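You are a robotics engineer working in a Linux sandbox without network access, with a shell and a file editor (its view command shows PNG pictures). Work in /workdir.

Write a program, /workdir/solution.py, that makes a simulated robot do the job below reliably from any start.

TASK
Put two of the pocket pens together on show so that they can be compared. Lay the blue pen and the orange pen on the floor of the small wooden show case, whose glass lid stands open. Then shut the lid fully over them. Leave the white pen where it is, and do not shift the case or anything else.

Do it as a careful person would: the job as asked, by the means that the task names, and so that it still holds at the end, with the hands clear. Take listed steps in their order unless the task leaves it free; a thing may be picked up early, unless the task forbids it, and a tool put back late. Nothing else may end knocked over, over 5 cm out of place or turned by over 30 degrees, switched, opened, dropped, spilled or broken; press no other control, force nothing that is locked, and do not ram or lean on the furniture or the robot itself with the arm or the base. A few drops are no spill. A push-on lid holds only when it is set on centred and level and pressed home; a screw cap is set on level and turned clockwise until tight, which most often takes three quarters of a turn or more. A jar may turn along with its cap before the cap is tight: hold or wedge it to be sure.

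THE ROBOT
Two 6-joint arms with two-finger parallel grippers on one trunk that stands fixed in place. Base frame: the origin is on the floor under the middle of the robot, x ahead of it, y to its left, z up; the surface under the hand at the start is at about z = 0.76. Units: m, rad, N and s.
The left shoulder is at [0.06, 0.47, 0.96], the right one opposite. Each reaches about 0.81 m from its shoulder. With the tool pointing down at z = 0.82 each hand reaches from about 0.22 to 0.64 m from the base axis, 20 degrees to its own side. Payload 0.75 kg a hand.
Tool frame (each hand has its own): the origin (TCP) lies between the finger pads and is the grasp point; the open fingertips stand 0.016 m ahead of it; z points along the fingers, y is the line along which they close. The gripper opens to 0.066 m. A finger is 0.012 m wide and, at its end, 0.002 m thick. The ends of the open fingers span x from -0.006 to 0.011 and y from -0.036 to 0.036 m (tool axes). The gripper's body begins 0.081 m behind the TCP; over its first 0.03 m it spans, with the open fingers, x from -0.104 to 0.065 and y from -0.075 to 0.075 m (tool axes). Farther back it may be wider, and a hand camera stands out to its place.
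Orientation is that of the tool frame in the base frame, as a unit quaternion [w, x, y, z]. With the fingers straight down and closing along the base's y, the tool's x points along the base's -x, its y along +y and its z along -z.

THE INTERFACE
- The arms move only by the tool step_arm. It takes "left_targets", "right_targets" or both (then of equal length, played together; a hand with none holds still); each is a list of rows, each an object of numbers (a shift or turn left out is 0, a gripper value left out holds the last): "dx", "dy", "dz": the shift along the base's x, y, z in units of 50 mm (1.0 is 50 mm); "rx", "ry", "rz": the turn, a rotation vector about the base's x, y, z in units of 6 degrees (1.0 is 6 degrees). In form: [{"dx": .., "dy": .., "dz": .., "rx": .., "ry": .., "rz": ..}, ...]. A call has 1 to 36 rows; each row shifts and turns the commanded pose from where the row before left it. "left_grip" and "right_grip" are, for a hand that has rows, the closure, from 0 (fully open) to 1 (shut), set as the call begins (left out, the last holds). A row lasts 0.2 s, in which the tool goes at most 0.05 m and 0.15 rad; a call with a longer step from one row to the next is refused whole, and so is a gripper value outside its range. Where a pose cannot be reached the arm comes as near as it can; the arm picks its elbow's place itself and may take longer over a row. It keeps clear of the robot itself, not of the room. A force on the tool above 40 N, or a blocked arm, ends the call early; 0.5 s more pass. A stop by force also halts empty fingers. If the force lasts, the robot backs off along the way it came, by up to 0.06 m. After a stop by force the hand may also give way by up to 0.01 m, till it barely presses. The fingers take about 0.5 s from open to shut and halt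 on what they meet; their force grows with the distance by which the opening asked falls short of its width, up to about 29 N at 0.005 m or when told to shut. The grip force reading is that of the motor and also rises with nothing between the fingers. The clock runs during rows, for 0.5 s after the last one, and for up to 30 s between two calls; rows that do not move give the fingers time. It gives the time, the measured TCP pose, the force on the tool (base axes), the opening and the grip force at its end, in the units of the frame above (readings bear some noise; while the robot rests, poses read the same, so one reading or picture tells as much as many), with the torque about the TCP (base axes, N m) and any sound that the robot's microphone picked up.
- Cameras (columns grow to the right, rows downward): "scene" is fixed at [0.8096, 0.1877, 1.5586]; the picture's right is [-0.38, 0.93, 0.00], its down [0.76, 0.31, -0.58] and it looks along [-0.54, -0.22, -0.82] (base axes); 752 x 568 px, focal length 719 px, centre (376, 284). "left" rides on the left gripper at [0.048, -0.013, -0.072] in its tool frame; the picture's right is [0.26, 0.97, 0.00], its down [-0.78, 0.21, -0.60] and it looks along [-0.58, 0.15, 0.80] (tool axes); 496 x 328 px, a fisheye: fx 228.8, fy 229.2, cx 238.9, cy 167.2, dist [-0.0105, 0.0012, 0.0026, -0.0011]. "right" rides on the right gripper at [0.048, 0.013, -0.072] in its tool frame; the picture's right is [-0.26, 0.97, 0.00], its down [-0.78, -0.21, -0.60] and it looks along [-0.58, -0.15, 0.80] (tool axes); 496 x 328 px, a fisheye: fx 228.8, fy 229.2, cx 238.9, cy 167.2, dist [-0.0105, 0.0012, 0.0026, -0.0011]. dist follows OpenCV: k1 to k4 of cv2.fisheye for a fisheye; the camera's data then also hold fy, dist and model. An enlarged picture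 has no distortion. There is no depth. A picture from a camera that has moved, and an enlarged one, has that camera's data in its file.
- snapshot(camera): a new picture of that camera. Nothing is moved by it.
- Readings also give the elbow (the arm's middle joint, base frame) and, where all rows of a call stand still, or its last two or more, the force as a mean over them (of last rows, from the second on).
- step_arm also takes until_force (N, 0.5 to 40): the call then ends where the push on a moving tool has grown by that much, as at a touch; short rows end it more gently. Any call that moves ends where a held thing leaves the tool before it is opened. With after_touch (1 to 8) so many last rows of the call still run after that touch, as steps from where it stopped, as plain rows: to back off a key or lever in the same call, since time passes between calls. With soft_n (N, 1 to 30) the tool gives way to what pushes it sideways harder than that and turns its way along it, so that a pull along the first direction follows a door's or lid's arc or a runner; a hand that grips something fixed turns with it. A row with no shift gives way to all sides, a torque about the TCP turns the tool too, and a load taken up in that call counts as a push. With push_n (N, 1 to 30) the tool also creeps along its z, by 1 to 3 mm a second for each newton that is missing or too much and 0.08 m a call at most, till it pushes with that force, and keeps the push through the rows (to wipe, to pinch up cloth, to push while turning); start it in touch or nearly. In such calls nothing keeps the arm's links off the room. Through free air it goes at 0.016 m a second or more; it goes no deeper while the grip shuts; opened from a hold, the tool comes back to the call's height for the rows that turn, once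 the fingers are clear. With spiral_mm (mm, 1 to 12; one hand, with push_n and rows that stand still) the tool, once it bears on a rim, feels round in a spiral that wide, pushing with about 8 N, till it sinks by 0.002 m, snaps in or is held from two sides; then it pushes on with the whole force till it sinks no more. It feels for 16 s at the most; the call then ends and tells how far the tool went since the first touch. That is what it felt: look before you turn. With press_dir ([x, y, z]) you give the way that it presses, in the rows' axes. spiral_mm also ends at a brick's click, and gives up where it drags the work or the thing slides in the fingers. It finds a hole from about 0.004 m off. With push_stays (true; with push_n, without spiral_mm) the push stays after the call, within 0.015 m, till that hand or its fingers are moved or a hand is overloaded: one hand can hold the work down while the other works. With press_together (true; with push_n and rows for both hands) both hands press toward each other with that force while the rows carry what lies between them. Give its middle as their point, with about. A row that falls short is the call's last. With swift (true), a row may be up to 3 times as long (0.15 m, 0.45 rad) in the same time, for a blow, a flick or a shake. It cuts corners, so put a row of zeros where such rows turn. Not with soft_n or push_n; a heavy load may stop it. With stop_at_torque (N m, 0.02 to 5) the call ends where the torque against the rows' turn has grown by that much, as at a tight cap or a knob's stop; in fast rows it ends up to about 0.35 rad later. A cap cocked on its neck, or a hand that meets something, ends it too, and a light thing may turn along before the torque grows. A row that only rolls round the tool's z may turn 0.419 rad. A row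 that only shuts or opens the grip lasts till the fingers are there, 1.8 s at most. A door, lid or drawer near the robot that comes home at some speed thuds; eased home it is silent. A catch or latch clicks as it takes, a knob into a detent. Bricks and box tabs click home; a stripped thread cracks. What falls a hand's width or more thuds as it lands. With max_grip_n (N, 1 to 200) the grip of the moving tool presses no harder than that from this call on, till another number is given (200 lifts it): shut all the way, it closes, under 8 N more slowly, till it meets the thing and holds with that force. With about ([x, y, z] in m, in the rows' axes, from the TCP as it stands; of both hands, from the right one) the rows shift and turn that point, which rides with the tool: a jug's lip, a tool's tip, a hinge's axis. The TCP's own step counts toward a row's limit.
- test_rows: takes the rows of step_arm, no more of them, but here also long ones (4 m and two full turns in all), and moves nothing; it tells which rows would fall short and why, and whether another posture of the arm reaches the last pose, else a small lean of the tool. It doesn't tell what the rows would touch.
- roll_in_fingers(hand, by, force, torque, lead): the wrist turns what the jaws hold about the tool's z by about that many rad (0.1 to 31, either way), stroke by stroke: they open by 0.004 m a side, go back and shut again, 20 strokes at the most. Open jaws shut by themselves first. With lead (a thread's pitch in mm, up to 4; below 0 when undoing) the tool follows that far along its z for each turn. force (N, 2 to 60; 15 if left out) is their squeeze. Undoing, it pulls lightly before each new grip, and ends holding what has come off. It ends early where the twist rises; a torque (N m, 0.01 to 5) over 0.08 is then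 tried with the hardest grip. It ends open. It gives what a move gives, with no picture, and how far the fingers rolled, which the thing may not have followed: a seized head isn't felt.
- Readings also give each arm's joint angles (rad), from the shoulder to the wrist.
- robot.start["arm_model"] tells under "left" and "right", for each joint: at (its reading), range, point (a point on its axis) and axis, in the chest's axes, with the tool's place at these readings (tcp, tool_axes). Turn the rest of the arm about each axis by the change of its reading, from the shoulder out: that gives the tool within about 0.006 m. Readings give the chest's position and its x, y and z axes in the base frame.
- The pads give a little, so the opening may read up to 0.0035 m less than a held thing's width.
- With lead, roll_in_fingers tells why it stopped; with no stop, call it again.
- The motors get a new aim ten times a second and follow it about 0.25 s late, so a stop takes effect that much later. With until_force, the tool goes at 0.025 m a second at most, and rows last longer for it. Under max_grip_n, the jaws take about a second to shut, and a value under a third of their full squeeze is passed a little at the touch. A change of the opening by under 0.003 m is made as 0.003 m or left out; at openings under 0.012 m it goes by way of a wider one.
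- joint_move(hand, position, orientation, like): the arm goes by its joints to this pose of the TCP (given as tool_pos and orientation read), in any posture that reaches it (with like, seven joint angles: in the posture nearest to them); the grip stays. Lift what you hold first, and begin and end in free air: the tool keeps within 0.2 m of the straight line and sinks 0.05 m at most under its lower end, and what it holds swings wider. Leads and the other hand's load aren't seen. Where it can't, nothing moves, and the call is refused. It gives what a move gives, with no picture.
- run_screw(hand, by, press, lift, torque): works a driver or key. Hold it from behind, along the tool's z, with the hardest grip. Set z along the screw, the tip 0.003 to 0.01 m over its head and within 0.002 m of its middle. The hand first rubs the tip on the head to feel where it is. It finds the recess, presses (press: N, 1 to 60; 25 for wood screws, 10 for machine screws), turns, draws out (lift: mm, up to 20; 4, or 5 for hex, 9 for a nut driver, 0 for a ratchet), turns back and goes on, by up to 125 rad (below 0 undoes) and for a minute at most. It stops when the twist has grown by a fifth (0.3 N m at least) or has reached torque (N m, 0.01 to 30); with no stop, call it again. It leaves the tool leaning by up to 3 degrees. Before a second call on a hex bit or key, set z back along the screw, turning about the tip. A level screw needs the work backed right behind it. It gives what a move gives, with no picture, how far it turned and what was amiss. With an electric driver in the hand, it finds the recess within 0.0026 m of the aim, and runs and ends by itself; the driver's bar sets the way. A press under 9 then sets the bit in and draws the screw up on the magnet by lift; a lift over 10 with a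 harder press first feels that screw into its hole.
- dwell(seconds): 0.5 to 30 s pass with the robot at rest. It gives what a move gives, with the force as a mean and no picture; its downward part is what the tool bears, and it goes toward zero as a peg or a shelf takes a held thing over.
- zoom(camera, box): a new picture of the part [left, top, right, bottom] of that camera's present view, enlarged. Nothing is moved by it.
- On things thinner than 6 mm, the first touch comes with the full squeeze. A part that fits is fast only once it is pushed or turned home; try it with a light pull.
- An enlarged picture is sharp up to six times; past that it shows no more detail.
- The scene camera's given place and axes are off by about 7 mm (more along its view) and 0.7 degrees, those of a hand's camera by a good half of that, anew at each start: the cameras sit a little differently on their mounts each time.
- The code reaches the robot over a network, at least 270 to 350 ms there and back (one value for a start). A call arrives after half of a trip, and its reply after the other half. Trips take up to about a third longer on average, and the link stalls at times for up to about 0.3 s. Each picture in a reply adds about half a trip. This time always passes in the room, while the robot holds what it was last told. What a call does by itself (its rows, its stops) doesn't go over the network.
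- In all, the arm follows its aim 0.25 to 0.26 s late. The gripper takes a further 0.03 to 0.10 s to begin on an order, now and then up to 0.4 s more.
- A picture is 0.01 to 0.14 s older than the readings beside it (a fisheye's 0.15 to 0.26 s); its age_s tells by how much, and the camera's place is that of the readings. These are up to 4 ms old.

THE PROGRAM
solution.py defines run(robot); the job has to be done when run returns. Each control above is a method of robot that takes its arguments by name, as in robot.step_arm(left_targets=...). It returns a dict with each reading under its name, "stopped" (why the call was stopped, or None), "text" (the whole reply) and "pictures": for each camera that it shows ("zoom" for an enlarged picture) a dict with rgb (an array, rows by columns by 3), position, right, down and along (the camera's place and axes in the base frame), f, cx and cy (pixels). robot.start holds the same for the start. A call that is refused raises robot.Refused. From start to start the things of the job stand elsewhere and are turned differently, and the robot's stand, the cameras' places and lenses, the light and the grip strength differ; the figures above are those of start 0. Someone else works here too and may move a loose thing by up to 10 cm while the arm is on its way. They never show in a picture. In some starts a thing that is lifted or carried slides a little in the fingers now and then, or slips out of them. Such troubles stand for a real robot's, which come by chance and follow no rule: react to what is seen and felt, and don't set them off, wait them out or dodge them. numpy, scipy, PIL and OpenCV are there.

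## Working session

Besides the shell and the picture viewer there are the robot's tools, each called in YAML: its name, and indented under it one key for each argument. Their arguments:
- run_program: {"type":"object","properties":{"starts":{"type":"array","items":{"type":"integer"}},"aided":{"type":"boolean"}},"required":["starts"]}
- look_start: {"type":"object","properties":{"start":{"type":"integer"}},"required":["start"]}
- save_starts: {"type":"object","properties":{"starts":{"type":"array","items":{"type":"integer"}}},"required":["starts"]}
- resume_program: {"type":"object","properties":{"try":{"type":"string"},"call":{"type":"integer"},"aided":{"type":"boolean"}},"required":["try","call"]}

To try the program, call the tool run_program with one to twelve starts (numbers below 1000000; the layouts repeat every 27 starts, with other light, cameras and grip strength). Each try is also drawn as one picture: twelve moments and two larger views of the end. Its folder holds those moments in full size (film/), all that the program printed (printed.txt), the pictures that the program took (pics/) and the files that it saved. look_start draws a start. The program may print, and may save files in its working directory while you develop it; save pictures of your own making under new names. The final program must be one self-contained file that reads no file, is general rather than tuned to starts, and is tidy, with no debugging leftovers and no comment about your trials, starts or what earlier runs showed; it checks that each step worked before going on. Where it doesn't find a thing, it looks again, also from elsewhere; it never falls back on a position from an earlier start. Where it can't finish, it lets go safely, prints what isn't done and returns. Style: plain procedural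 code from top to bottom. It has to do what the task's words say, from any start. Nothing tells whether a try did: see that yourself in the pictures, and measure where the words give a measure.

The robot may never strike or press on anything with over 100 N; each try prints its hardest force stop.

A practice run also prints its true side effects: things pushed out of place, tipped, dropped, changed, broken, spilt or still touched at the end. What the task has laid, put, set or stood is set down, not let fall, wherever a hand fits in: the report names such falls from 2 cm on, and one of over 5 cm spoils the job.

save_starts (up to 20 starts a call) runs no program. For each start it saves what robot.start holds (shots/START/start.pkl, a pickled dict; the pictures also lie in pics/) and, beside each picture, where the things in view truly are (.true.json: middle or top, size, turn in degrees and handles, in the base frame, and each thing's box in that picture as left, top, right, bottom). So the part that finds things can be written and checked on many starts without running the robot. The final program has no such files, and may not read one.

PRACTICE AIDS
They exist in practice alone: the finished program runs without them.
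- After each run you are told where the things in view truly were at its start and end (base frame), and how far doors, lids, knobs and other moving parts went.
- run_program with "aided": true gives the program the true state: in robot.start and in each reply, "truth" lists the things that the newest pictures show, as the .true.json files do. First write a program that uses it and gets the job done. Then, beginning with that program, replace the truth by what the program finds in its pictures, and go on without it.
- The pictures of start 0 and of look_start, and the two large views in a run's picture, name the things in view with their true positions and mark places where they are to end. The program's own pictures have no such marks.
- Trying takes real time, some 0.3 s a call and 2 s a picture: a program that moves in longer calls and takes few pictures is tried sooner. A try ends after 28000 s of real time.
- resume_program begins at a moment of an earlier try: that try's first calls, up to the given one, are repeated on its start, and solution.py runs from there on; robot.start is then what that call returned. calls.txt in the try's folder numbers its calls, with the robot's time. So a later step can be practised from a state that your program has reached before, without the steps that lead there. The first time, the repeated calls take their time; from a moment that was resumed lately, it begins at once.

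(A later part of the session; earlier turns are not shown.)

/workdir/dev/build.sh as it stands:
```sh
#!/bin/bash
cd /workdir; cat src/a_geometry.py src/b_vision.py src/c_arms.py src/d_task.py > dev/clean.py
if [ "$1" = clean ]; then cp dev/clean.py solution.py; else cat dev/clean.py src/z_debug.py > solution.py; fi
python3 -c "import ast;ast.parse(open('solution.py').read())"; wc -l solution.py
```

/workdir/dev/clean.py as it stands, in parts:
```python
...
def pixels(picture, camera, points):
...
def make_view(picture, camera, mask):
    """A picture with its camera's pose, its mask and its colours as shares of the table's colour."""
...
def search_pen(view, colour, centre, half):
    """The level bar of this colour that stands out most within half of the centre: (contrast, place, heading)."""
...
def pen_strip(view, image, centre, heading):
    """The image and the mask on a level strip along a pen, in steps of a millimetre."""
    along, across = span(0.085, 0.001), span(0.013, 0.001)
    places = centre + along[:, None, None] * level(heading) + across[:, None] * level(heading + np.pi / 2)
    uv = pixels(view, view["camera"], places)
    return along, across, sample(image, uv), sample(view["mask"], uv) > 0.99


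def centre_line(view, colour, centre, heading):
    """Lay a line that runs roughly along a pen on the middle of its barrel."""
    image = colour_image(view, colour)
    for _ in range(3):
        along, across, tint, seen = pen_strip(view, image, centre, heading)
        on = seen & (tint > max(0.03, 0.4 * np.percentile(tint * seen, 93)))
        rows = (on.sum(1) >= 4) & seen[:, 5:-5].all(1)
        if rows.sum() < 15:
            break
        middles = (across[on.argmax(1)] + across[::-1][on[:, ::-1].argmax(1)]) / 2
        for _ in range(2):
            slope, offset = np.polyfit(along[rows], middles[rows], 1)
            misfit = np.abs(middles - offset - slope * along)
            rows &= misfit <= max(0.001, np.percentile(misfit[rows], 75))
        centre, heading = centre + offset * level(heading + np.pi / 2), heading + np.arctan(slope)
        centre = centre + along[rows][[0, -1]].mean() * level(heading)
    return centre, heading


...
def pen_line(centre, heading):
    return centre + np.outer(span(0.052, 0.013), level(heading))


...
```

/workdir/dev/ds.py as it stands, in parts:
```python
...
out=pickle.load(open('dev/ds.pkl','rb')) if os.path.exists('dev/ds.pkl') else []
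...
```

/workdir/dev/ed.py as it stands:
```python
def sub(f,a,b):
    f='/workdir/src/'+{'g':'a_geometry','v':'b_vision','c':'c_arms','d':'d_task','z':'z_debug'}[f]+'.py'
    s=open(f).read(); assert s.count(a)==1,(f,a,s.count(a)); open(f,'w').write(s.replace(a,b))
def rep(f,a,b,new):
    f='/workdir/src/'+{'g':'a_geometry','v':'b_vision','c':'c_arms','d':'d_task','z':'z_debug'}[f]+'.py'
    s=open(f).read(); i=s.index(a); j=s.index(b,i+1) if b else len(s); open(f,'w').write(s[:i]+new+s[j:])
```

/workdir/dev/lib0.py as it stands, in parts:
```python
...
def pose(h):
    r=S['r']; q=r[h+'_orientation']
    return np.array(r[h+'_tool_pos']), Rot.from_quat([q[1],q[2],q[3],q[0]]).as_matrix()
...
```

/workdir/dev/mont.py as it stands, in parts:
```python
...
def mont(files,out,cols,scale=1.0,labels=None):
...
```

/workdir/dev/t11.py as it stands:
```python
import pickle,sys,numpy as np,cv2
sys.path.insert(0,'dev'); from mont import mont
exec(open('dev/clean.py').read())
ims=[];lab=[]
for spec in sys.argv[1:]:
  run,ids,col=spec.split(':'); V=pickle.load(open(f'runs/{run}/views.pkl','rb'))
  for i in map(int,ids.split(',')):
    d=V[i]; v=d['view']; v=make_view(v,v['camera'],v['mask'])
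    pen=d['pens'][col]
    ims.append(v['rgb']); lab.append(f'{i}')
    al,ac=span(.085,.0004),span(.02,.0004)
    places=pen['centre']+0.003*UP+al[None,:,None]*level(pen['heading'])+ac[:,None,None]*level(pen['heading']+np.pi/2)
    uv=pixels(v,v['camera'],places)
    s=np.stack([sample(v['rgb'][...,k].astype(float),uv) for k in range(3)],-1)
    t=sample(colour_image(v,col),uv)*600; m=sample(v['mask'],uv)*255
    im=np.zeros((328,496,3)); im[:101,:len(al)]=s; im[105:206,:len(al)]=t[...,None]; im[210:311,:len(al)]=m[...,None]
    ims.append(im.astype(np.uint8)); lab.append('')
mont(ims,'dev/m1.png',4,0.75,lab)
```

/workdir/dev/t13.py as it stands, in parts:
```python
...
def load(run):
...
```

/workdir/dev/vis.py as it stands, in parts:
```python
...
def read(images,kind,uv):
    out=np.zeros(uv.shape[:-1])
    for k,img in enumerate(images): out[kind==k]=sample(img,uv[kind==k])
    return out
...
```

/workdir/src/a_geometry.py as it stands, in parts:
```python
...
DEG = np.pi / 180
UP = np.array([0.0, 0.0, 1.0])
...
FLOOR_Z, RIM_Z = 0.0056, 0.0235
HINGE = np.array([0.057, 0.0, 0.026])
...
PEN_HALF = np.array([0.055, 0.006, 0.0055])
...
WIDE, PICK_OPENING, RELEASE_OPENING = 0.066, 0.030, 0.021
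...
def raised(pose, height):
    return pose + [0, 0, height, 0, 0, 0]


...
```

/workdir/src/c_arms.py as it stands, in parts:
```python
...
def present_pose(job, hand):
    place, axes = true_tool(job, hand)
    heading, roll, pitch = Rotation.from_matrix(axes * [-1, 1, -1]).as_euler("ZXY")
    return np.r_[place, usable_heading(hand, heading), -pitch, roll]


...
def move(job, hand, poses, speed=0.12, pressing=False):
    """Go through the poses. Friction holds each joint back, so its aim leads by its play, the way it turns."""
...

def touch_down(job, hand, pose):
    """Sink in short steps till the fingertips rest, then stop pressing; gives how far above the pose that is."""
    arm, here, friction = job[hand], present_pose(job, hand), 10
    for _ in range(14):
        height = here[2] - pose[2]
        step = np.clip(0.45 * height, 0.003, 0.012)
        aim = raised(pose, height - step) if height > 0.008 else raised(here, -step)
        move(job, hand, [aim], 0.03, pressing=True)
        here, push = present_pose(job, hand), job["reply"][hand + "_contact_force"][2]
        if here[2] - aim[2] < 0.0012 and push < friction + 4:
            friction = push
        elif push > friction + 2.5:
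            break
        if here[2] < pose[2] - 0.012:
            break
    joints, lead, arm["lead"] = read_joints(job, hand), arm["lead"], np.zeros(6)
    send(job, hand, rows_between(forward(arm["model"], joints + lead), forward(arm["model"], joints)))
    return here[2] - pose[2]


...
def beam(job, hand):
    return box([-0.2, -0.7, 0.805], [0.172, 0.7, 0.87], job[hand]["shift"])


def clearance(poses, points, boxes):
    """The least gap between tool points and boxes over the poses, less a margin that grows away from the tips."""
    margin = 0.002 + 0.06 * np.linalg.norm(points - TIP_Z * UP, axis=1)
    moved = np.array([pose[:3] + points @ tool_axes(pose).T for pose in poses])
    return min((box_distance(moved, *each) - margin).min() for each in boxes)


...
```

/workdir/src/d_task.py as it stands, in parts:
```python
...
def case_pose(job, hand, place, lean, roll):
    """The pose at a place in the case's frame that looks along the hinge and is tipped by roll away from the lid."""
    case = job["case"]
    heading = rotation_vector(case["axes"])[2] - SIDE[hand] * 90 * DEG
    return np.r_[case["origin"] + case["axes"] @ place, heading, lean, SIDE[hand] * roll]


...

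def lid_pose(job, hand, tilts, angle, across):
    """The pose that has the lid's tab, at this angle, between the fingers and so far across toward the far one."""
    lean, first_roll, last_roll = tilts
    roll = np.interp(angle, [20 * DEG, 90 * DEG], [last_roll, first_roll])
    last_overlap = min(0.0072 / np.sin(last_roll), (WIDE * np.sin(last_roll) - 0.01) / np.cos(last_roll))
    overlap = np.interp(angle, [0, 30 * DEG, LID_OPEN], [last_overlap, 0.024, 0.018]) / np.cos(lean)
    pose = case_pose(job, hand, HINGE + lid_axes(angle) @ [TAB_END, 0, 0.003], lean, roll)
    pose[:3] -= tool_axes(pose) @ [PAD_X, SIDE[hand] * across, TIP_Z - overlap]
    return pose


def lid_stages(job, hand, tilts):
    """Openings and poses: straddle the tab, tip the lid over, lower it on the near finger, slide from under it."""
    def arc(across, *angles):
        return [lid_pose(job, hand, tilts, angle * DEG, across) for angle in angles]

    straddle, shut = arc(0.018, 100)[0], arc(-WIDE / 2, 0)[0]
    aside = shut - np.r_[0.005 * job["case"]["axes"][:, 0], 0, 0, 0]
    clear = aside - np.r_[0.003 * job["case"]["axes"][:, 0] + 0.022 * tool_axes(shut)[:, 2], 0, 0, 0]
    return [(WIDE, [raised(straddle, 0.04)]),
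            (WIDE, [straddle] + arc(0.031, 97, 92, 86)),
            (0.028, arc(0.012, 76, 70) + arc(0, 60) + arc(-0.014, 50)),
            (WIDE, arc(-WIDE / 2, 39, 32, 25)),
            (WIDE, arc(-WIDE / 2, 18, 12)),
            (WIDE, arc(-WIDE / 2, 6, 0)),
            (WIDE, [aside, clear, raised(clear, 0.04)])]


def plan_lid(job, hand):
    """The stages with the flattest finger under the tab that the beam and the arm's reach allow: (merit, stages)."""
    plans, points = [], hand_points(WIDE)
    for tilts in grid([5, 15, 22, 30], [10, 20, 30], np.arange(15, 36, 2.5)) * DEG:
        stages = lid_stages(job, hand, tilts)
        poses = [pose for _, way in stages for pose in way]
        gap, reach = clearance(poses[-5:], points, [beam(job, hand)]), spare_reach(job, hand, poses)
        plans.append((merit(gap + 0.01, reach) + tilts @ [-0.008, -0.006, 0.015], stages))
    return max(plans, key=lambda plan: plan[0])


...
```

```bash
cd /workdir; cat > dev/t24.py <<'E'
import sys,re,glob; sys.path.insert(0,'dev')
from t13 import *
for run in sorted(sum([glob.glob('runs/'+a+'*') for a in sys.argv[1:]],[])):
    run=run[5:]; H=load(run)
    for h,D in H.items():
        o=''
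        for j in (0,1,2):
            up=[d['tau'][j] for d in D if 0.012<d['dq'][j]<0.12]; dn=[d['tau'][j] for d in D if -0.12<d['dq'][j]<-0.012]
            if up and dn: o+=f" j{j} + {np.percentile(up,[10,50,90])} - {np.percentile(dn,[10,50,90])}"
        print(run,h[0],o)
H=load('011_start12')['left']
for d in H:
    if 140<d['t']<156: print(d['t'],(d['dq']*1000).round(),d['tau'],(d['lead']*1000).round())
E
python3 dev/t24.py 010 011
```

```text
010_start0 l  j0 + [-1.4 -1.1 -0.7] - [-1.5  0.1  1.2] j1 + [-2.6 -0.9  1.2] - [-0.2  1.5  3.4]
010_start0 r  j0 + [-1.1  0.1  1.4] - [0.2 0.5 0.8] j1 + [-3.1 -2.9 -0.7] - [0.2 2.7 5. ] j2 + [-4.2 -2.8  0.9] - [3. 3. 3.]
010_start11 l  j1 + [-3.2  0.   1.8] - [0.4 1.6 3.9] j2 + [-3.2 -3.   0.9] - [3.8 6.  6.2]
010_start11 r  j1 + [-1.6  0.3  1.9] - [-1.   1.1  3.7] j2 + [-4.9 -2.9 -2.2] - [2.2 4.5 4.9]
010_start13 l  j0 + [-1.4 -0.4  0.1] - [0.3 0.3 0.3] j1 + [-2.5 -1.1  0.6] - [2.1 5.3 5.5] j2 + [-4.5 -3.  -2.9] - [3.6 4.2 4.9]
010_start13 r  j0 + [-0.7 -0.1 -0. ] - [-0.1 -0.   0.1] j1 + [-2.8 -2.   0.5] - [0.4 1.9 3.1] j2 + [-5.5 -2.3 -0.7] - [2.2 3.3 4.1]
010_start22 l  j0 + [-0.4 -0.2  0.4] - [0.6 0.6 0.6] j1 + [-3.1 -2.6  0.7] - [-0.3  2.2  4.5] j2 + [-4.2 -2.7  0. ] - [2.  2.4 2.5]
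010_start22 r  j0 + [-1.4 -1.  -0.8] - [0.1 0.3 1.4] j1 + [-3.  -2.2  1.4] - [-0.3  1.5  3.5] j2 + [-5.3 -3.9 -2.7] - [-1.   2.   5.2]
010_start24 l  j0 + [0.  0.2 0.3] - [0.7 0.7 0.7] j1 + [-3.1 -0.9  0.7] - [3.8 4.1 4.4] j2 + [-1.8 -1.8 -1.8] - [1.6 2.1 4.7]
010_start24 r  j0 + [-0.2 -0.1  0.2] - [-0.3  0.4  0.8] j1 + [-2.8 -1.7  0.3] - [0.8 1.9 4.2] j2 + [-3.8 -2.9 -1.6] - [2.1 3.5 4. ]
010_start7 l  j0 + [-0.8  0.   0.8] - [-0.8  0.2  1. ] j1 + [-3.  -1.4 -0.2] - [1.6 2.6 3.6] j2 + [-3.8 -2.7 -2.3] - [3.1 3.1 3.1]
010_start7 r  j0 + [-1.6 -0.3  0.1] - [0.1 0.3 0.5] j1 + [-2.9 -1.3  0.9] - [0.1 2.  4.7] j2 + [-4.9 -1.9  2.8] - [2.  2.8 3.4]
011_start10 l  j0 + [-0.5 -0.4 -0.4] - [0.4 0.4 0.4] j1 + [-3.1 -2.5 -0.8] - [2.3 3.8 4.3] j2 + [-3.5 -3.2 -3. ] - [3.1 3.2 4.9]
011_start10 r  j0 + [-0.5 -0.4  0.9] - [-0.4 -0.   0.4] j1 + [-3.1 -2.5  0.8] - [0.4 1.2 4. ] j2 + [-3.8 -2.2  0.3] - [1.5 2.8 4.7]
011_start12 l  j0 + [-0.3  0.   0.5] - [0.1 0.1 0.1] j1 + [-2.9 -1.5  1.1] - [-0.9  0.7  4.6] j2 + [-6.6 -2.8  0.3] - [3.7 5.9 6.8]
011_start12 r  j1 + [-2.6 -2.2 -1.3] - [1.4 3.7 4. ]
011_start14 l  j0 + [-1.   0.2  1.4] - [0.3 0.3 0.4] j1 + [-3.3 -3.  -0.8] - [-0.4  0.9  4.6] j2 + [-5.8 -3.2 -0.2] - [2.6 3.1 4.8]
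011_start14 r  j1 + [-3.3 -2.1 -0.1] - [0.2 4.3 5.6] j2 + [-5.9 -3.1 -0.7] - [2.9 3.3 3.7]
011_start24 l  j1 + [-3.1 -2.5  1. ] - [-1.8  2.1  4.3] j2 + [-5.4 -5.4 -5.4] - [1.8 3.2 5.1]
011_start24 r  j0 + [-0.8 -0.2  0.2] - [0.4 0.4 0.4] j1 + [-2.9 -1.8  1.5] - [-0.9  1.9  3.6] j2 + [-2.6 -2.5 -0.9] - [1.5 2.  2.6]
011_start5 l  j1 + [-2.8 -1.   1.8] - [4.1 4.3 4.5] j2 + [-2.  -1.7 -1.2] - [2.2 3.6 5. ]
011_start5 r  j0 + [-0.4  0.3  1. ] - [-1.   0.1  0.6] j1 + [-3.  -2.6  0.8] - [0.4 2.  3.7] j2 + [-2.9 -2.3 -2.1] - [1.8 3.2 4.9]
011_start9 l  j0 + [-0.4  0.   0.2] - [0.3 0.4 0.5] j1 + [-3.1 -2.7  0.5] - [-0.7  1.   4.8] j2 + [-5.9 -2.8 -2.5] - [3.1 4.3 5.7]
011_start9 r  j0 + [0.5 0.5 0.5] - [0.5 0.5 0.5] j1 + [-4.  -3.1  0. ] - [1.1 3.9 5.2] j2 + [-5.1 -4.4 -3.7] - [2.6 3.  3.3]
141.5 [  368.   793.  -577.    32.  -372. -1200.] [-0.5  1.5  5.7  0.   3.9 -0. ] [ 10.   2.   3. -24. -33.  22.]
146.0 [ -94.  117. -419.  122.   -4. -217.] [ 0.1 -1.3 -5.7 -0.1 -4.3 -0. ] [  1. -52.  47. -12. -53.   6.]
147.2 [ -4. -49.  36.   8. -21. -15.] [ 0.5 -1.3 -6.5  0.1 -4.9 -0. ] [  3. -58.  48. -19. -51.  14.]
148.7 [  4.  22.  37.  -6. -19.   3.] [-0.1 -2.1 -1.1 -0.2 -0.2 -0.1] [  7. -10.  32. -21. -39.  20.]
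150.0 [ -4.   7. -19.   0.  14.   0.] [ 0.4  2.7  7.  -0.1  4.8 -0.1] [  3.  -8.  16. -21. -32.  22.]
154.7 [  63.  -82.  282.  -51. -213.   91.] [ 0.1 -0.5 -5.7 -0.1 -3.7 -0. ] [  9. -43.  33. -35. -49.  37.]
```

```bash
cd /workdir; python3 - <<'E'
import sys; sys.path.insert(0,'dev')
from ed import *
rep('d','def lid_pose(','    pose = case_pose(job, hand, HINGE','''def lid_pose(job, hand, tilts, angle, across):
    """The pose that has the lid's tab, at this angle, between the fingers and so far across toward the far one.

    The finger under the tab only ever draws back: if it advanced, the tab would catch on it and push the case.
    """
    lean, first_roll, last_roll = tilts
    roll = np.interp(angle, np.array([20, 56, 90]) * DEG, [last_roll, 30 * DEG, first_roll])
    last_overlap = min(0.0072 / np.sin(last_roll), (WIDE * np.sin(last_roll) - 0.01) / np.cos(last_roll)) / np.cos(lean)
    overlap = np.interp(angle, np.array([0, 50, 59]) * DEG, [min(last_overlap, 0.014), 0.018, 0.02])
''')
sub('d','''            (0.028, arc(0.012, 76, 70) + arc(0, 60) + arc(-0.014, 50)),
            (WIDE, arc(-WIDE / 2, 39, 32, 25)),
''','''            (0.028, arc(0.012, 75) + arc(-0.014, 59)),
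            (WIDE, arc(-WIDE / 2, 46, 39, 32, 25)),
''')
sub('d',"clearance(poses[-5:], points, [beam(job, hand)])","clearance(poses[-9:], points, [beam(job, hand)])")
rep('c','def touch_down(','    joints, lead, arm["lead"] = read_joints','''def touch_down(job, hand, pose):
    """Sink in short steps till the fingertips rest, then stop pressing; gives how far above the pose that is.

    A touch shows as a push beyond the friction of free sinking. One that comes early has to show twice.
    """
    arm, here, friction, touches = job[hand], present_pose(job, hand), 10, 0
    for _ in range(14):
        height = here[2] - pose[2]
        step = np.clip(0.45 * height, 0.003, 0.003 if touches else 0.012)
        aim = raised(pose, height - step) if height > 0.008 else raised(here, -step)
        move(job, hand, [aim], 0.03, pressing=True)
        here, push = present_pose(job, hand), job["reply"][hand + "_contact_force"][2]
        if here[2] - aim[2] < 0.0012 and push < friction + 4:
            friction, touches = max(push, 3.5), 0
        elif push > friction + 2.5:
            touches += 1
        if touches > (here[2] > pose[2] + 0.007) or here[2] < pose[2] - 0.012:
            break
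''')
E
dev/build.sh; python3 dev/t11.py 011_start9:12:blue 011_start9:11:blue; cat dev/t16.py dev/ds.py
```

```text
1172 solution.py
import pickle,sys,numpy as np
exec(open('dev/clean.py').read())
np.set_printoptions(precision=1,suppress=True,linewidth=200)
from multiprocessing import Pool
D=pickle.load(open('dev/ds.pkl','rb'))
def f(k):
    o=D[k]; v=make_view(o['view'],o['view']['camera'],o['view']['mask']); ax=about_z(o['yaw'])
    if o['tag']=='check':
        place,axes=o['tool']; hold=dict(o['hold']); middle,far=held_pen(hold); centre,far=place+axes@middle,axes@far; h=np.arctan2(far[1],far[0])
        tip=np.sign(np.cos(h-o['yaw']))
        p=match_pen(v,o['col'],centre+0.004*UP,h,[tip],[1]); p['contrast']=0
    elif o['tag']=='case':
        p=find_pen(v,o['col'],o['case']['origin']+(FLOOR_Z+PEN_HALF[2])*UP,(.05,.05))
        if not o['inside']: return (k,'false',p) 
    else:
        p=find_pen(v,o['col'],np.r_[o['true'][:2],TABLE+PEN_HALF[2]],(.03,.03))
        if p: p['centre'][:2]+=(1-1/p['scale'])*(v['camera'][1]-p['centre'])[:2]
    if p is None: return (k,'none',None)
    p['err']=(p['centre']-o['true'])@ax*1000; p['dh']=wrap(p['heading']-o['yaw'])/DEG; p['far']=np.sign((p['centre']-v['camera'][1])@ax[:,0])
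    return (k,'ok',p)
R=Pool(2).map(f,range(len(D))); bad=[]
for tag in('look_','check','case'):
  for col in COLOURS:
    S=[(D[k],p) for k,s,p in R if s=='ok' and D[k]['tag']==tag and D[k]['col']==col]; A=np.array([[p['err'][0],p['scale'],p['misfit'],p['contrast'],p['far'],abs(p['dh'])] for o,p in S])
    pc=lambda a,n=1:np.round(np.percentile(a,[0,10,50,90,100]),n).tolist()
    print(tag,col,len(S),'flips',(A[:,5]>90).sum(),'along far',pc(A[A[:,4]>0,0]),'near',pc(A[A[:,4]<0,0]),'\n    scale',pc(A[:,1],2),'misfit',pc(A[:,2],2),'contrast',pc(A[:,3],2))
    bad+=[f"{o['run'][:3]}_{o['run'][9:]}:{o['i']}{col[0]}{tag[:2]}({p['err'][0]:.0f},{p['dh']:.0f},s{p['scale']:.2f},m{p['misfit']:.2f})" for o,p in S if abs(p['dh'])>10 or abs(p['err'][0])>(13 if tag!='case' else 4) or not .9<p['scale']<1.15]
print('none',[(D[k]['run'],D[k]['i']) for k,s,p in R if s=='none'])
F=[p for k,s,p in R if s=='false' and p]; print('false',len(F),sorted([(round(p['contrast'],2),round(p['misfit'],2)) for p in F])[-5:])
print(len(bad),*bad[:24])
"""dataset of pen views with truth -> dev/ds.pkl"""
import pickle,sys,numpy as np,glob,os
exec(open('dev/clean.py').read())
out=pickle.load(open('dev/ds.pkl','rb')) if os.path.exists('dev/ds.pkl') else []
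have={o['run'] for o in out}
for run in sorted(sum([glob.glob('runs/'+a+'*') for a in sys.argv[1:]],[])):
    if run[5:] in have: continue
    V=pickle.load(open(run+'/views.pkl','rb')); st,calls=pickle.load(open(run+'/calls.pkl','rb')) if os.path.exists(run+'/calls.pkl') else (None,None)
    if 'show case' not in V[0]['truth']: continue
    c0=np.r_[V[0]['truth']['show case']['centre'][:2],TABLE]; lean=None
    L=[l for l in open(run+'/dbg.txt') if ' picked ' in l]
    for i,d in enumerate(V):
        v=d['view']; T=d['truth']; case=d['case']; tag=d['tag'][0]
        if not case or d['tag'][1]=='shut_lid': continue
        cn=np.r_[T['show case']['centre'][:2],TABLE]
        if np.abs(cn-c0).max()>0.01: break
        if d['tag'][1]=='inspect_case':
            w=make_view(v,v['camera'],v['mask']); f=fit_case(w,case,0.06)
            if f is None: continue
            v['camera']=case["axes"] @ f[0], case["origin"] + case["axes"] @ f[1]; tag='case'
        for col in COLOURS:
            t=T[col+' slider pen']; p=np.array(t['centre'])-(cn if tag=='case' else c0)+case['origin']
            o=dict(run=run[5:],i=i,tag=tag[:5],col=col,view=v,true=p,yaw=t['yaw']*DEG,tilt=t.get('tilt',0),case=case,hand=d['hand'])
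            if tag=='case': o['inside']=np.abs((p-case['origin'])[:2]).max()<.07; out.append(o)
            elif tag=='look_for_pen' and np.linalg.norm((p-v['camera'][1])[:2])<0.17 and np.abs((p-case['origin'])[:2]).max()>.07 and col in d['pens'] and abs(np.sin(t['yaw']*DEG-np.arctan2(*v['camera'][0][1::-1,2])))<0.7: out.append(o)
            elif tag=='check_hold' and col not in d['pens']:
                job={'reply':d['reply'],d['hand']:d['arm']}; o['tool']=true_tool(job,d['hand'])
                l=[l for l in L if float(l.split()[0])<=d['reply']['t']][-1]; o['hold']=eval(l[l.index('{'):]); out.append(o)
pickle.dump(out,open('dev/ds.pkl','wb')); import collections; print(collections.Counter((o['tag'],o['col']) for o in out))
```

View /workdir/dev/m1.png

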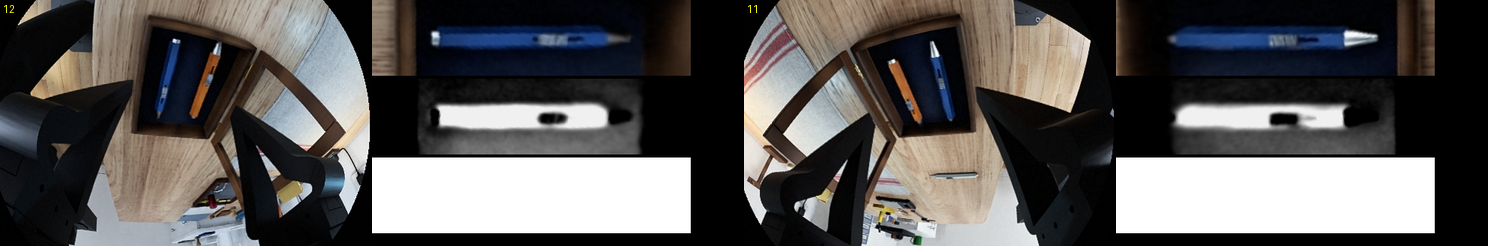

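```bash
cd /workdir; python3 - <<'E'
s=open('dev/ds.py').read()
s=s.replace("""                l=[l for l in L if float(l.split()[0])<=d['reply']['t']][-1]; o['hold']=eval(l[l.index('{'):]); out.append(o)""","""                o['hold']=dict(pose=d['arm']['hold']['pose'],offset=0.01,tip=d['arm']['hold']['tip']); out.append(o)""")
open('dev/ds.py','w').write(s)
s=open('dev/t16.py').read()
s=s.replace("hold=dict(o['hold']); ","hold=dict(o['hold']); hold.setdefault('pose',np.r_[0,0,0,0,hold.get('lean',0),0]); ")
s=s.replace("(FLOOR_Z+PEN_HALF[2])*UP,(.05,.05))","(FLOOR_Z+PEN_HALF[2])*UP,(.1,.11))").replace("if not o['inside']: return (k,'false',p) ","if not o['inside']: return (k,'false',p if p and np.linalg.norm(p['centre']-o['true'])>0.03 and np.linalg.norm(p['centre']-o['case']['origin'])<0.1 else None)")
open('dev/t16.py','w').write(s)
E
python3 dev/ds.py 011; python3 dev/t16.py; python3 - <<'E'
import sys; sys.path.insert(0,'dev')
from ed import *
sub('v','''        on = seen & (tint > max(0.03, 0.4 * np.percentile(tint * seen, 93)))
''','''        tint = (tint - (tint * seen)[:, [0, -1]].max(1, keepdims=True)) * seen
        on = tint > max(0.03, 0.4 * np.percentile(tint, 93))
''')
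E
dev/build.sh; python3 dev/t16.py
```

```text
Counter({('look_', 'orange'): 110, ('case', 'blue'): 107, ('case', 'orange'): 107, ('check', 'orange'): 67, ('check', 'blue'): 62, ('look_', 'blue'): 48})
look_ blue 48 flips 0 along far [-1.7, -0.8, 0.8, 4.2, 5.9] near [-5.3, -3.6, 0.8, 2.6, 3.9] 
    scale [0.94, 0.98, 1.02, 1.05, 1.16] misfit [0.01, 0.02, 0.06, 0.13, 0.17] contrast [0.22, 0.23, 0.25, 0.27, 0.29]
look_ orange 110 flips 0 along far [-11.5, -6.5, 0.6, 3.4, 6.4] near [-5.2, -2.3, 0.5, 2.9, 3.7] 
    scale [0.9, 0.96, 1.0, 1.04, 1.12] misfit [0.0, 0.02, 0.07, 0.12, 0.22] contrast [0.07, 0.11, 0.23, 0.27, 0.32]
check blue 62 flips 0 along far [-3.9, -3.7, -1.2, 2.1, 3.4] near [-6.9, -1.2, 1.8, 4.6, 5.4] 
    scale [1.0, 1.0, 1.0, 1.0, 1.0] misfit [0.01, 0.03, 0.05, 0.11, 0.17] contrast [0.0, 0.0, 0.0, 0.0, 0.0]
check orange 67 flips 0 along far [-16.1, -7.1, -0.5, 3.6, 9.0] near [-3.0, -0.6, 1.1, 3.2, 6.6] 
    scale [1.0, 1.0, 1.0, 1.0, 1.0] misfit [0.02, 0.03, 0.07, 0.3, 0.65] contrast [0.0, 0.0, 0.0, 0.0, 0.0]
case blue 85 flips 0 along far [-9.2, -0.1, 0.5, 1.5, 1.6] near [-2.0, -2.0, -1.0, -0.3, 0.0] 
    scale [0.82, 1.0, 1.0, 1.02, 1.04] misfit [0.01, 0.01, 0.02, 0.03, 0.19] contrast [0.12, 0.15, 0.17, 0.23, 0.25]
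case orange 28 flips 0 along far [-0.5, -0.0, 1.0, 1.5, 1.5] near [-3.0, -2.3, -1.5, -0.1, 1.0] 
    scale [0.98, 0.99, 1.0, 1.02, 1.02] misfit [0.01, 0.02, 0.03, 0.06, 0.07] contrast [0.2, 0.23, 0.28, 0.31, 0.32]
none []
false 20 [(np.float32(0.08), np.float64(0.27)), (np.float32(0.08), np.float64(0.32)), (np.float32(0.09), np.float64(0.09)), (np.float32(0.09), np.float64(0.11)), (np.float32(0.09), np.float64(0.16))]
3 010_22:1blo(-5,-1,s1.16,m0.05) 010_22:24och(-16,2,s1.00,m0.64) 011_9:12bca(-9,4,s0.82,m0.16)
1173 solution.py
look_ blue 48 flips 0 along far [-1.7, -0.8, 0.8, 4.2, 5.9] near [-5.3, -3.6, 0.8, 2.6, 3.9] 
    scale [0.94, 0.98, 1.02, 1.05, 1.16] misfit [0.01, 0.02, 0.06, 0.13, 0.17] contrast [0.22, 0.23, 0.25, 0.27, 0.29]
look_ orange 110 flips 0 along far [-11.5, -6.5, 0.6, 3.4, 6.4] near [-5.2, -2.3, 0.5, 2.9, 4.2] 
    scale [0.9, 0.96, 1.0, 1.04, 1.12] misfit [0.0, 0.02, 0.07, 0.12, 0.22] contrast [0.07, 0.11, 0.23, 0.27, 0.32]
check blue 62 flips 0 along far [-3.9, -3.7, -1.2, 2.1, 3.4] near [-6.9, -1.2, 1.8, 4.6, 5.4] 
    scale [1.0, 1.0, 1.0, 1.0, 1.0] misfit [0.01, 0.03, 0.05, 0.11, 0.17] contrast [0.0, 0.0, 0.0, 0.0, 0.0]
check orange 67 flips 0 along far [-16.1, -7.1, -0.5, 3.6, 9.0] near [-3.0, -0.6, 1.1, 3.2, 6.6] 
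    scale [1.0, 1.0, 1.0, 1.0, 1.0] misfit [0.02, 0.03, 0.07, 0.3, 0.65] contrast [0.0, 0.0, 0.0, 0.0, 0.0]
case blue 85 flips 0 along far [-1.0, -0.0, 0.5, 1.5, 2.0] near [-2.0, -2.0, -1.0, -0.5, 0.0] 
    scale [0.98, 1.0, 1.0, 1.02, 1.04] misfit [0.01, 0.01, 0.02, 0.03, 0.04] contrast [0.12, 0.15, 0.17, 0.23, 0.25]
case orange 28 flips 0 along far [-0.5, -0.0, 0.5, 1.5, 1.5] near [-3.0, -2.3, -1.5, -0.1, 1.0] 
    scale [0.98, 0.98, 1.0, 1.02, 1.02] misfit [0.01, 0.02, 0.03, 0.06, 0.07] contrast [0.2, 0.23, 0.28, 0.31, 0.32]
none []
false 20 [(np.float32(0.08), np.float64(0.17)), (np.float32(0.08), np.float64(0.29)), (np.float32(0.09), np.float64(0.09)), (np.float32(0.09), np.float64(0.09)), (np.float32(0.09), np.float64(0.09))]
2 010_22:1blo(-5,-1,s1.16,m0.05) 010_22:24och(-16,2,s1.00,m0.64)
```

```bash
cd /workdir; cat > dev/t25.py <<'E'
import pickle,sys,numpy as np
exec(open('dev/clean.py').read())
D=pickle.load(open('dev/ds.pkl','rb')); seen=set()
for o in D:
    if o['tag']!='case' or not o['inside'] or o['col']!='blue' or (o['run'],o['hand']) in seen: continue
    seen.add((o['run'],o['hand']))
    v=make_view(o['view'],o['view']['camera'],o['view']['mask']); r,g,b=np.moveaxis(v['shares'],2,0)
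    al,ac,t,s=pen_strip(v,b-1.8*r,o['true']+0.003*UP,o['yaw']); m=np.abs(al)<0.035
    print(o['run'],o['hand'][0],np.percentile(t[m][:,np.abs(ac)<.004],[20,50,80]).round(2),np.median(t[m][:,[0,-1]],0).round(2),end=' | ')
E
python3 dev/t25.py; cat >> dev/t16.py <<'E'
print([(D[k]['col'],round(float(p['contrast']),2),round(float(p['misfit']),2),round(float(p['scale']),2)) for k,s,p in R if s=='false' and p])
E
python3 dev/t16.py | tail -1
```

```text
007_start1 l [0.42 0.65 0.71] [0.03 0.13] | 007_start1 r [0.3  0.45 0.49] [0.05 0.08] | 008_start19 l [0.31 0.57 0.62] [0.08 0.15] | 008_start19 r [0.31 0.51 0.58] [0.06 0.12] | 008_start3 l [0.97 1.02 1.07] [0.04 0.13] | 008_start3 r [0.54 0.58 0.6 ] [0.02 0.09] | 008_start4 l [0.28 0.55 0.64] [0.14 0.09] | 008_start4 r [0.33 0.62 0.71] [0.16 0.1 ] | 008_start6 l [0.57 0.71 0.77] [-0.    0.08] | 008_start6 r [0.41 0.57 0.62] [0.   0.09] | 008_start7 l [0.42 0.72 0.79] [0.1  0.03] | 008_start7 r [0.31 0.51 0.56] [0.07 0.02] | 008_start8 l [0.26 0.5  0.57] [0.11 0.04] | 008_start8 r [0.29 0.61 0.66] [0.14 0.04] | 009_start13 l [0.36 0.56 0.63] [0.07 0.15] | 009_start13 r [0.37 0.5  0.59] [0.07 0.13] | 009_start23 l [0.43 0.63 0.71] [0.09 0.15] | 009_start23 r [0.29 0.45 0.54] [0.06 0.11] | 009_start7 l [0.36 0.67 0.79] [0.11 0.03] | 009_start7 r [0.24 0.49 0.54] [0.07 0.01] | 010_start0 l [0.27 0.58 0.65] [0.04 0.14] | 010_start0 r [0.21 0.41 0.46] [0.02 0.1 ] | 010_start11 l [0.33 0.58 0.67] [0.14 0.05] | 010_start11 r [0.24 0.51 0.57] [0.13 0.04] | 010_start13 l [0.32 0.5  0.62] [0.03 0.14] | 010_start13 r [0.33 0.46 0.59] [0.04 0.13] | 010_start22 l [0.37 0.66 0.7 ] [0.13 0.06] | 010_start22 r [0.29 0.6  0.67] [0.13 0.05] | 010_start24 l [0.18 0.49 0.53] [0.11 0.07] | 010_start24 r [0.21 0.53 0.58] [0.13 0.08] | 010_start7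 l [0.57 0.79 0.85] [0.11 0.07] | 010_start7 r [0.36 0.54 0.6 ] [0.06 0.04] | 011_start10 l [0.65 0.69 0.72] [0.07 0.13] | 011_start10 r [0.73 0.79 0.82] [0.08 0.14] | 011_start12 l [0.38 0.67 0.82] [0.04 0.17] | 011_start12 r [0.23 0.39 0.48] [0.   0.09] | 011_start14 l [0.22 0.54 0.6 ] [0.12 0.05] | 011_start14 r [0.13 0.46 0.5 ] [0.09 0.03] | 011_start24 l [0.2  0.5  0.54] [0.11 0.07] | 011_start24 r [0.24 0.52 0.58] [0.13 0.08] | 011_start5 l [0.49 0.66 0.71] [0.03 0.12] | 011_start5 r [0.33 0.46 0.53] [0.02 0.1 ] | 011_start9 l [0.4  0.56 0.73] [0.03 0.17] | 011_start9 r [0.31 0.44 0.55] [0.02 0.13] | [('orange', 0.08, 0.29, 1.34), ('orange', 0.07, 0.27, 1.34), ('orange', 0.07, 0.36, 1.34), ('orange', 0.09, 0.09, 1.04), ('orange', 0.09, 0.09, 0.96), ('orange', 0.06, 0.14, 1.24), ('orange', 0.09, 0.09, 1.26), ('orange', 0.06, 0.16, 0.94), ('orange', 0.06, 0.12, 1.12), ('orange', 0.08, 0.04, 1.24), ('orange', 0.06, 0.17, 1.34), ('orange', 0.06, 0.12, 1.0), ('orange', 0.06, 0.12, 1.1), ('orange', 0.08, 0.06, 1.26), ('orange', 0.06, 0.15, 1.02), ('orange', 0.07, 0.14, 1.02), ('orange', 0.06, 0.1, 1.08), ('orange', 0.07, 0.03, 1.24), ('orange', 0.08, 0.17, 1.34), ('orange', 0.06, 0.06, 1.26)]
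```

```bash
cd /workdir; cat > dev/t26.py <<'E'
import pickle,sys,numpy as np
exec(open('dev/clean.py').read())
from multiprocessing import Pool
D=[o for o in pickle.load(open('dev/ds.pkl','rb')) if o['col']=='orange' and o['tag']!='check']
VAR={'base':lambda r,g,b:r-1.5*b,'r.4':lambda r,g,b:np.minimum(r-1.5*b,r-.4),'r.55':lambda r,g,b:np.minimum(r-1.5*b,r-.55),
 'r-g':lambda r,g,b:np.minimum(r-1.2*b,1.5*(r-g))-.1,'r-b':lambda r,g,b:r-b-.3,'r1.2':lambda r,g,b:r-1.2*b-.2}
def f(a):
    name,k=a; o=D[k]; v=make_view(o['view'],o['view']['camera'],o['view']['mask'])
    globals()['colour_image']=lambda view,c:np.clip(VAR[name](*np.moveaxis(view['shares'],2,0)),0,.4)
    if o['tag']=='case' and not o['inside']:
        c,p,h=search_pen(v,'orange',o['case']['origin']+.014*UP,(.08,.08)); return 'false',(c if np.linalg.norm(p-o['true'])>.05 else 0)
    return o['tag'],search_pen(v,'orange',o['true']+.003*UP,(.01,.01))[0]
for name in VAR:
    R=Pool(2).map(f,[(name,k) for k in range(len(D))])
    print(name,*[(t,np.percentile([c for a,c in R if a==t],[0,5,50,95,100]).round(2).tolist()) for t in('look_','case','false')])
E
python3 dev/t26.py
```

```text
base ('look_', [0.05, 0.1, 0.21, 0.27, 0.32]) ('case', [0.2, 0.22, 0.28, 0.31, 0.32]) ('false', [0.0, 0.03, 0.06, 0.09, 0.1])
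r.4 ('look_', [0.05, 0.09, 0.19, 0.26, 0.31]) ('case', [0.19, 0.2, 0.28, 0.32, 0.32]) ('false', [0.0, 0.0, 0.02, 0.09, 0.12])
r.55 ('look_', [0.04, 0.05, 0.14, 0.24, 0.28]) ('case', [0.15, 0.16, 0.24, 0.31, 0.32]) ('false', [0.0, 0.0, 0.0, 0.06, 0.11])
r-g ('look_', [0.06, 0.11, 0.2, 0.26, 0.31]) ('case', [0.2, 0.21, 0.28, 0.32, 0.32]) ('false', [0.0, 0.0, 0.03, 0.09, 0.11])
r-b ('look_', [0.03, 0.04, 0.14, 0.23, 0.27]) ('case', [0.13, 0.14, 0.24, 0.31, 0.32]) ('false', [0.0, 0.0, 0.0, 0.04, 0.08])
r1.2 ('look_', [0.04, 0.05, 0.17, 0.25, 0.29]) ('case', [0.16, 0.16, 0.26, 0.31, 0.32]) ('false', [0.0, 0.0, 0.0, 0.05, 0.09])
```

```bash
cd /workdir; cat > dev/t27.py <<'E'
import pickle,sys,numpy as np
sys.path.insert(0,'dev'); from mont import mont
exec(open('dev/clean.py').read())
from multiprocessing import Pool
D=[o for o in pickle.load(open('dev/ds.pkl','rb')) if o['col']=='orange' and o['tag']!='check']
def f(k):
    o=D[k]; v=make_view(o['view'],o['view']['camera'],o['view']['mask'])
    if o['tag']=='case' and not o['inside']:
        c,p,h=search_pen(v,'orange',o['case']['origin']+.014*UP,(.08,.08)); return 'false',(c if np.linalg.norm(p-o['true'])>.05 else 0),p,h,k
    return (o['tag'],*search_pen(v,'orange',o['true']+.003*UP,(.01,.01)),k)
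R=Pool(2).map(f,range(len(D))); ims=[];lab=[]
def pick(L,n):
    out=[];seen=set()
    for r in L:
        if D[r[4]]['run'] not in seen: seen.add(D[r[4]]['run']); out.append(r)
    return out[:n]
for t,c,p,h,k in pick(sorted([r for r in R if r[0]=='false'],key=lambda r:-r[1]),6)+pick(sorted([r for r in R if r[0]=='look_'],key=lambda r:r[1]),3):
    v=D[k]['view']; im=v['rgb'].copy()
    for u in pixels(v,v['camera'],pen_line(p,h)): cv2.circle(im,tuple(int(a) for a in u),1,(0,255,0),-1)
    ims.append(im); lab.append(f"{D[k]['run']}:{D[k]['i']} {t} {c:.2f}")
mont(ims,'dev/m1.png',3,0.9,lab)
E
python3 dev/t27.py
```

```text
(no output)
```

View /workdir/dev/m1.png

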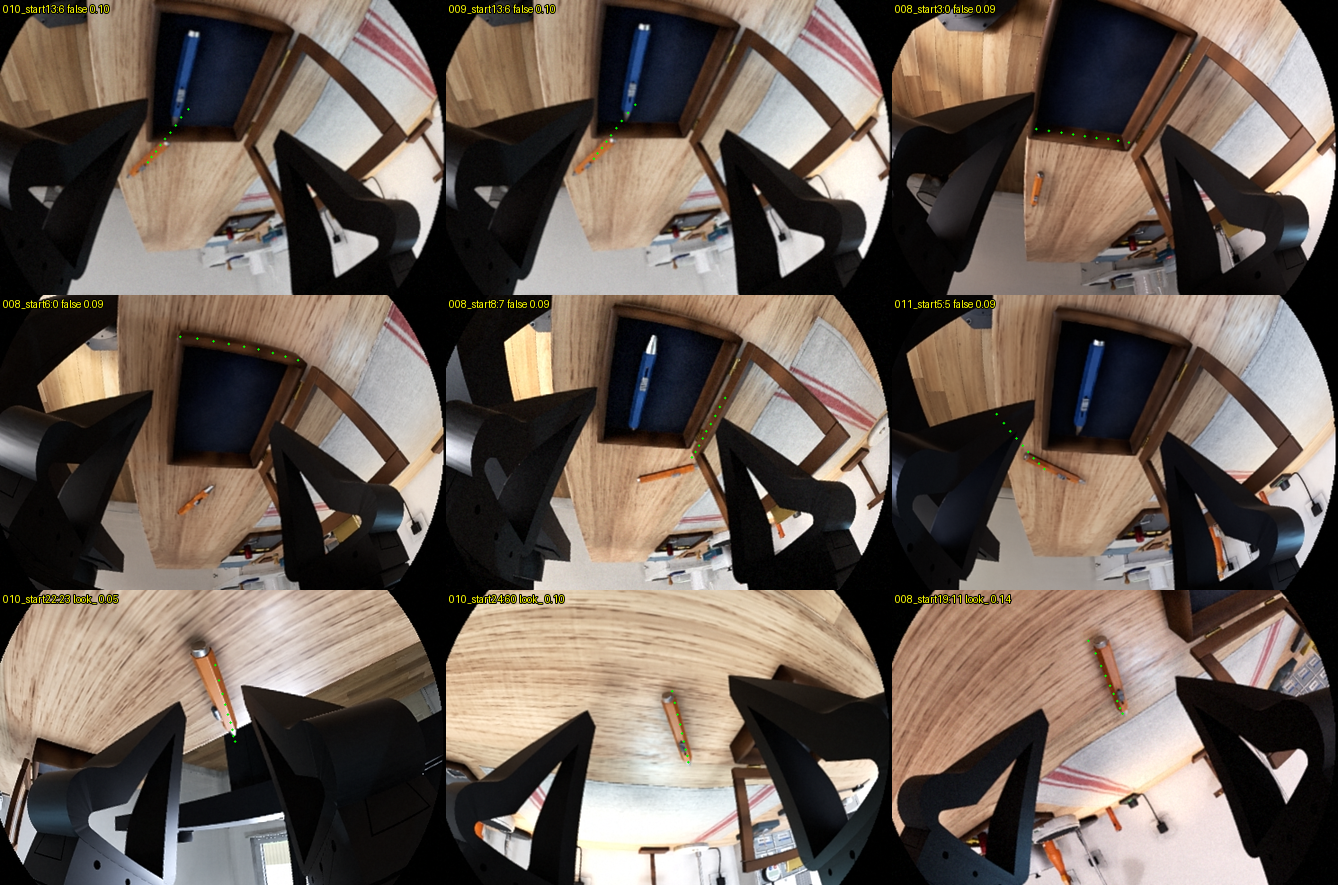

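```bash
cd /workdir; python3 - <<'E'
s=open('dev/t26.py').read()
i=s.index('VAR='); j=s.index('def f(')
s=s[:i]+"""VAR={'base':lambda r,g,b:r-1.5*b}
for k,c,m,d in [(1.2,.05,2,.45),(1.2,.05,2,.55),(1.1,.1,2,.5),(1.1,.1,3,.55),(1.0,.15,3,.5)]:
    VAR[str((k,c,m,d))]=lambda r,g,b,k=k,c=c,m=m,d=d:np.minimum(r-k*b-c,m*(r-d))
VAR['rg']=lambda r,g,b:np.minimum(1.6*(r-g)-.1,2*(r-.5))
VAR['rgb']=lambda r,g,b:np.minimum(1.5*r-g-.6*b-.1,2*(r-.5))
"""+s[j:].replace(">.05 else",">.1 else")
open('dev/t26.py','w').write(s)
E
python3 dev/t26.py
```

```text
base ('look_', [0.05, 0.1, 0.21, 0.27, 0.32]) ('case', [0.2, 0.22, 0.28, 0.31, 0.32]) ('false', [0.0, 0.0, 0.05, 0.08, 0.09])
(1.2, 0.05, 2, 0.45) ('look_', [0.07, 0.14, 0.21, 0.27, 0.32]) ('case', [0.23, 0.24, 0.29, 0.32, 0.32]) ('false', [0.0, 0.0, 0.0, 0.1, 0.12])
(1.2, 0.05, 2, 0.55) ('look_', [0.07, 0.12, 0.19, 0.27, 0.32]) ('case', [0.22, 0.23, 0.29, 0.32, 0.32]) ('false', [0.0, 0.0, 0.0, 0.06, 0.12])
(1.1, 0.1, 2, 0.5) ('look_', [0.08, 0.13, 0.2, 0.27, 0.32]) ('case', [0.23, 0.23, 0.29, 0.32, 0.32]) ('false', [0.0, 0.0, 0.0, 0.09, 0.12])
(1.1, 0.1, 3, 0.55) ('look_', [0.08, 0.13, 0.2, 0.27, 0.32]) ('case', [0.23, 0.23, 0.29, 0.32, 0.32]) ('false', [0.0, 0.0, 0.0, 0.07, 0.12])
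(1.0, 0.15, 3, 0.5) ('look_', [0.08, 0.13, 0.2, 0.26, 0.32]) ('case', [0.23, 0.23, 0.29, 0.32, 0.32]) ('false', [0.0, 0.0, 0.0, 0.08, 0.12])
rg ('look_', [0.1, 0.16, 0.2, 0.26, 0.32]) ('case', [0.22, 0.23, 0.29, 0.32, 0.32]) ('false', [0.0, 0.0, 0.01, 0.11, 0.12])
rgb ('look_', [0.09, 0.15, 0.21, 0.27, 0.32]) ('case', [0.24, 0.24, 0.29, 0.32, 0.32]) ('false', [0.0, 0.0, 0.0, 0.11, 0.13])
```

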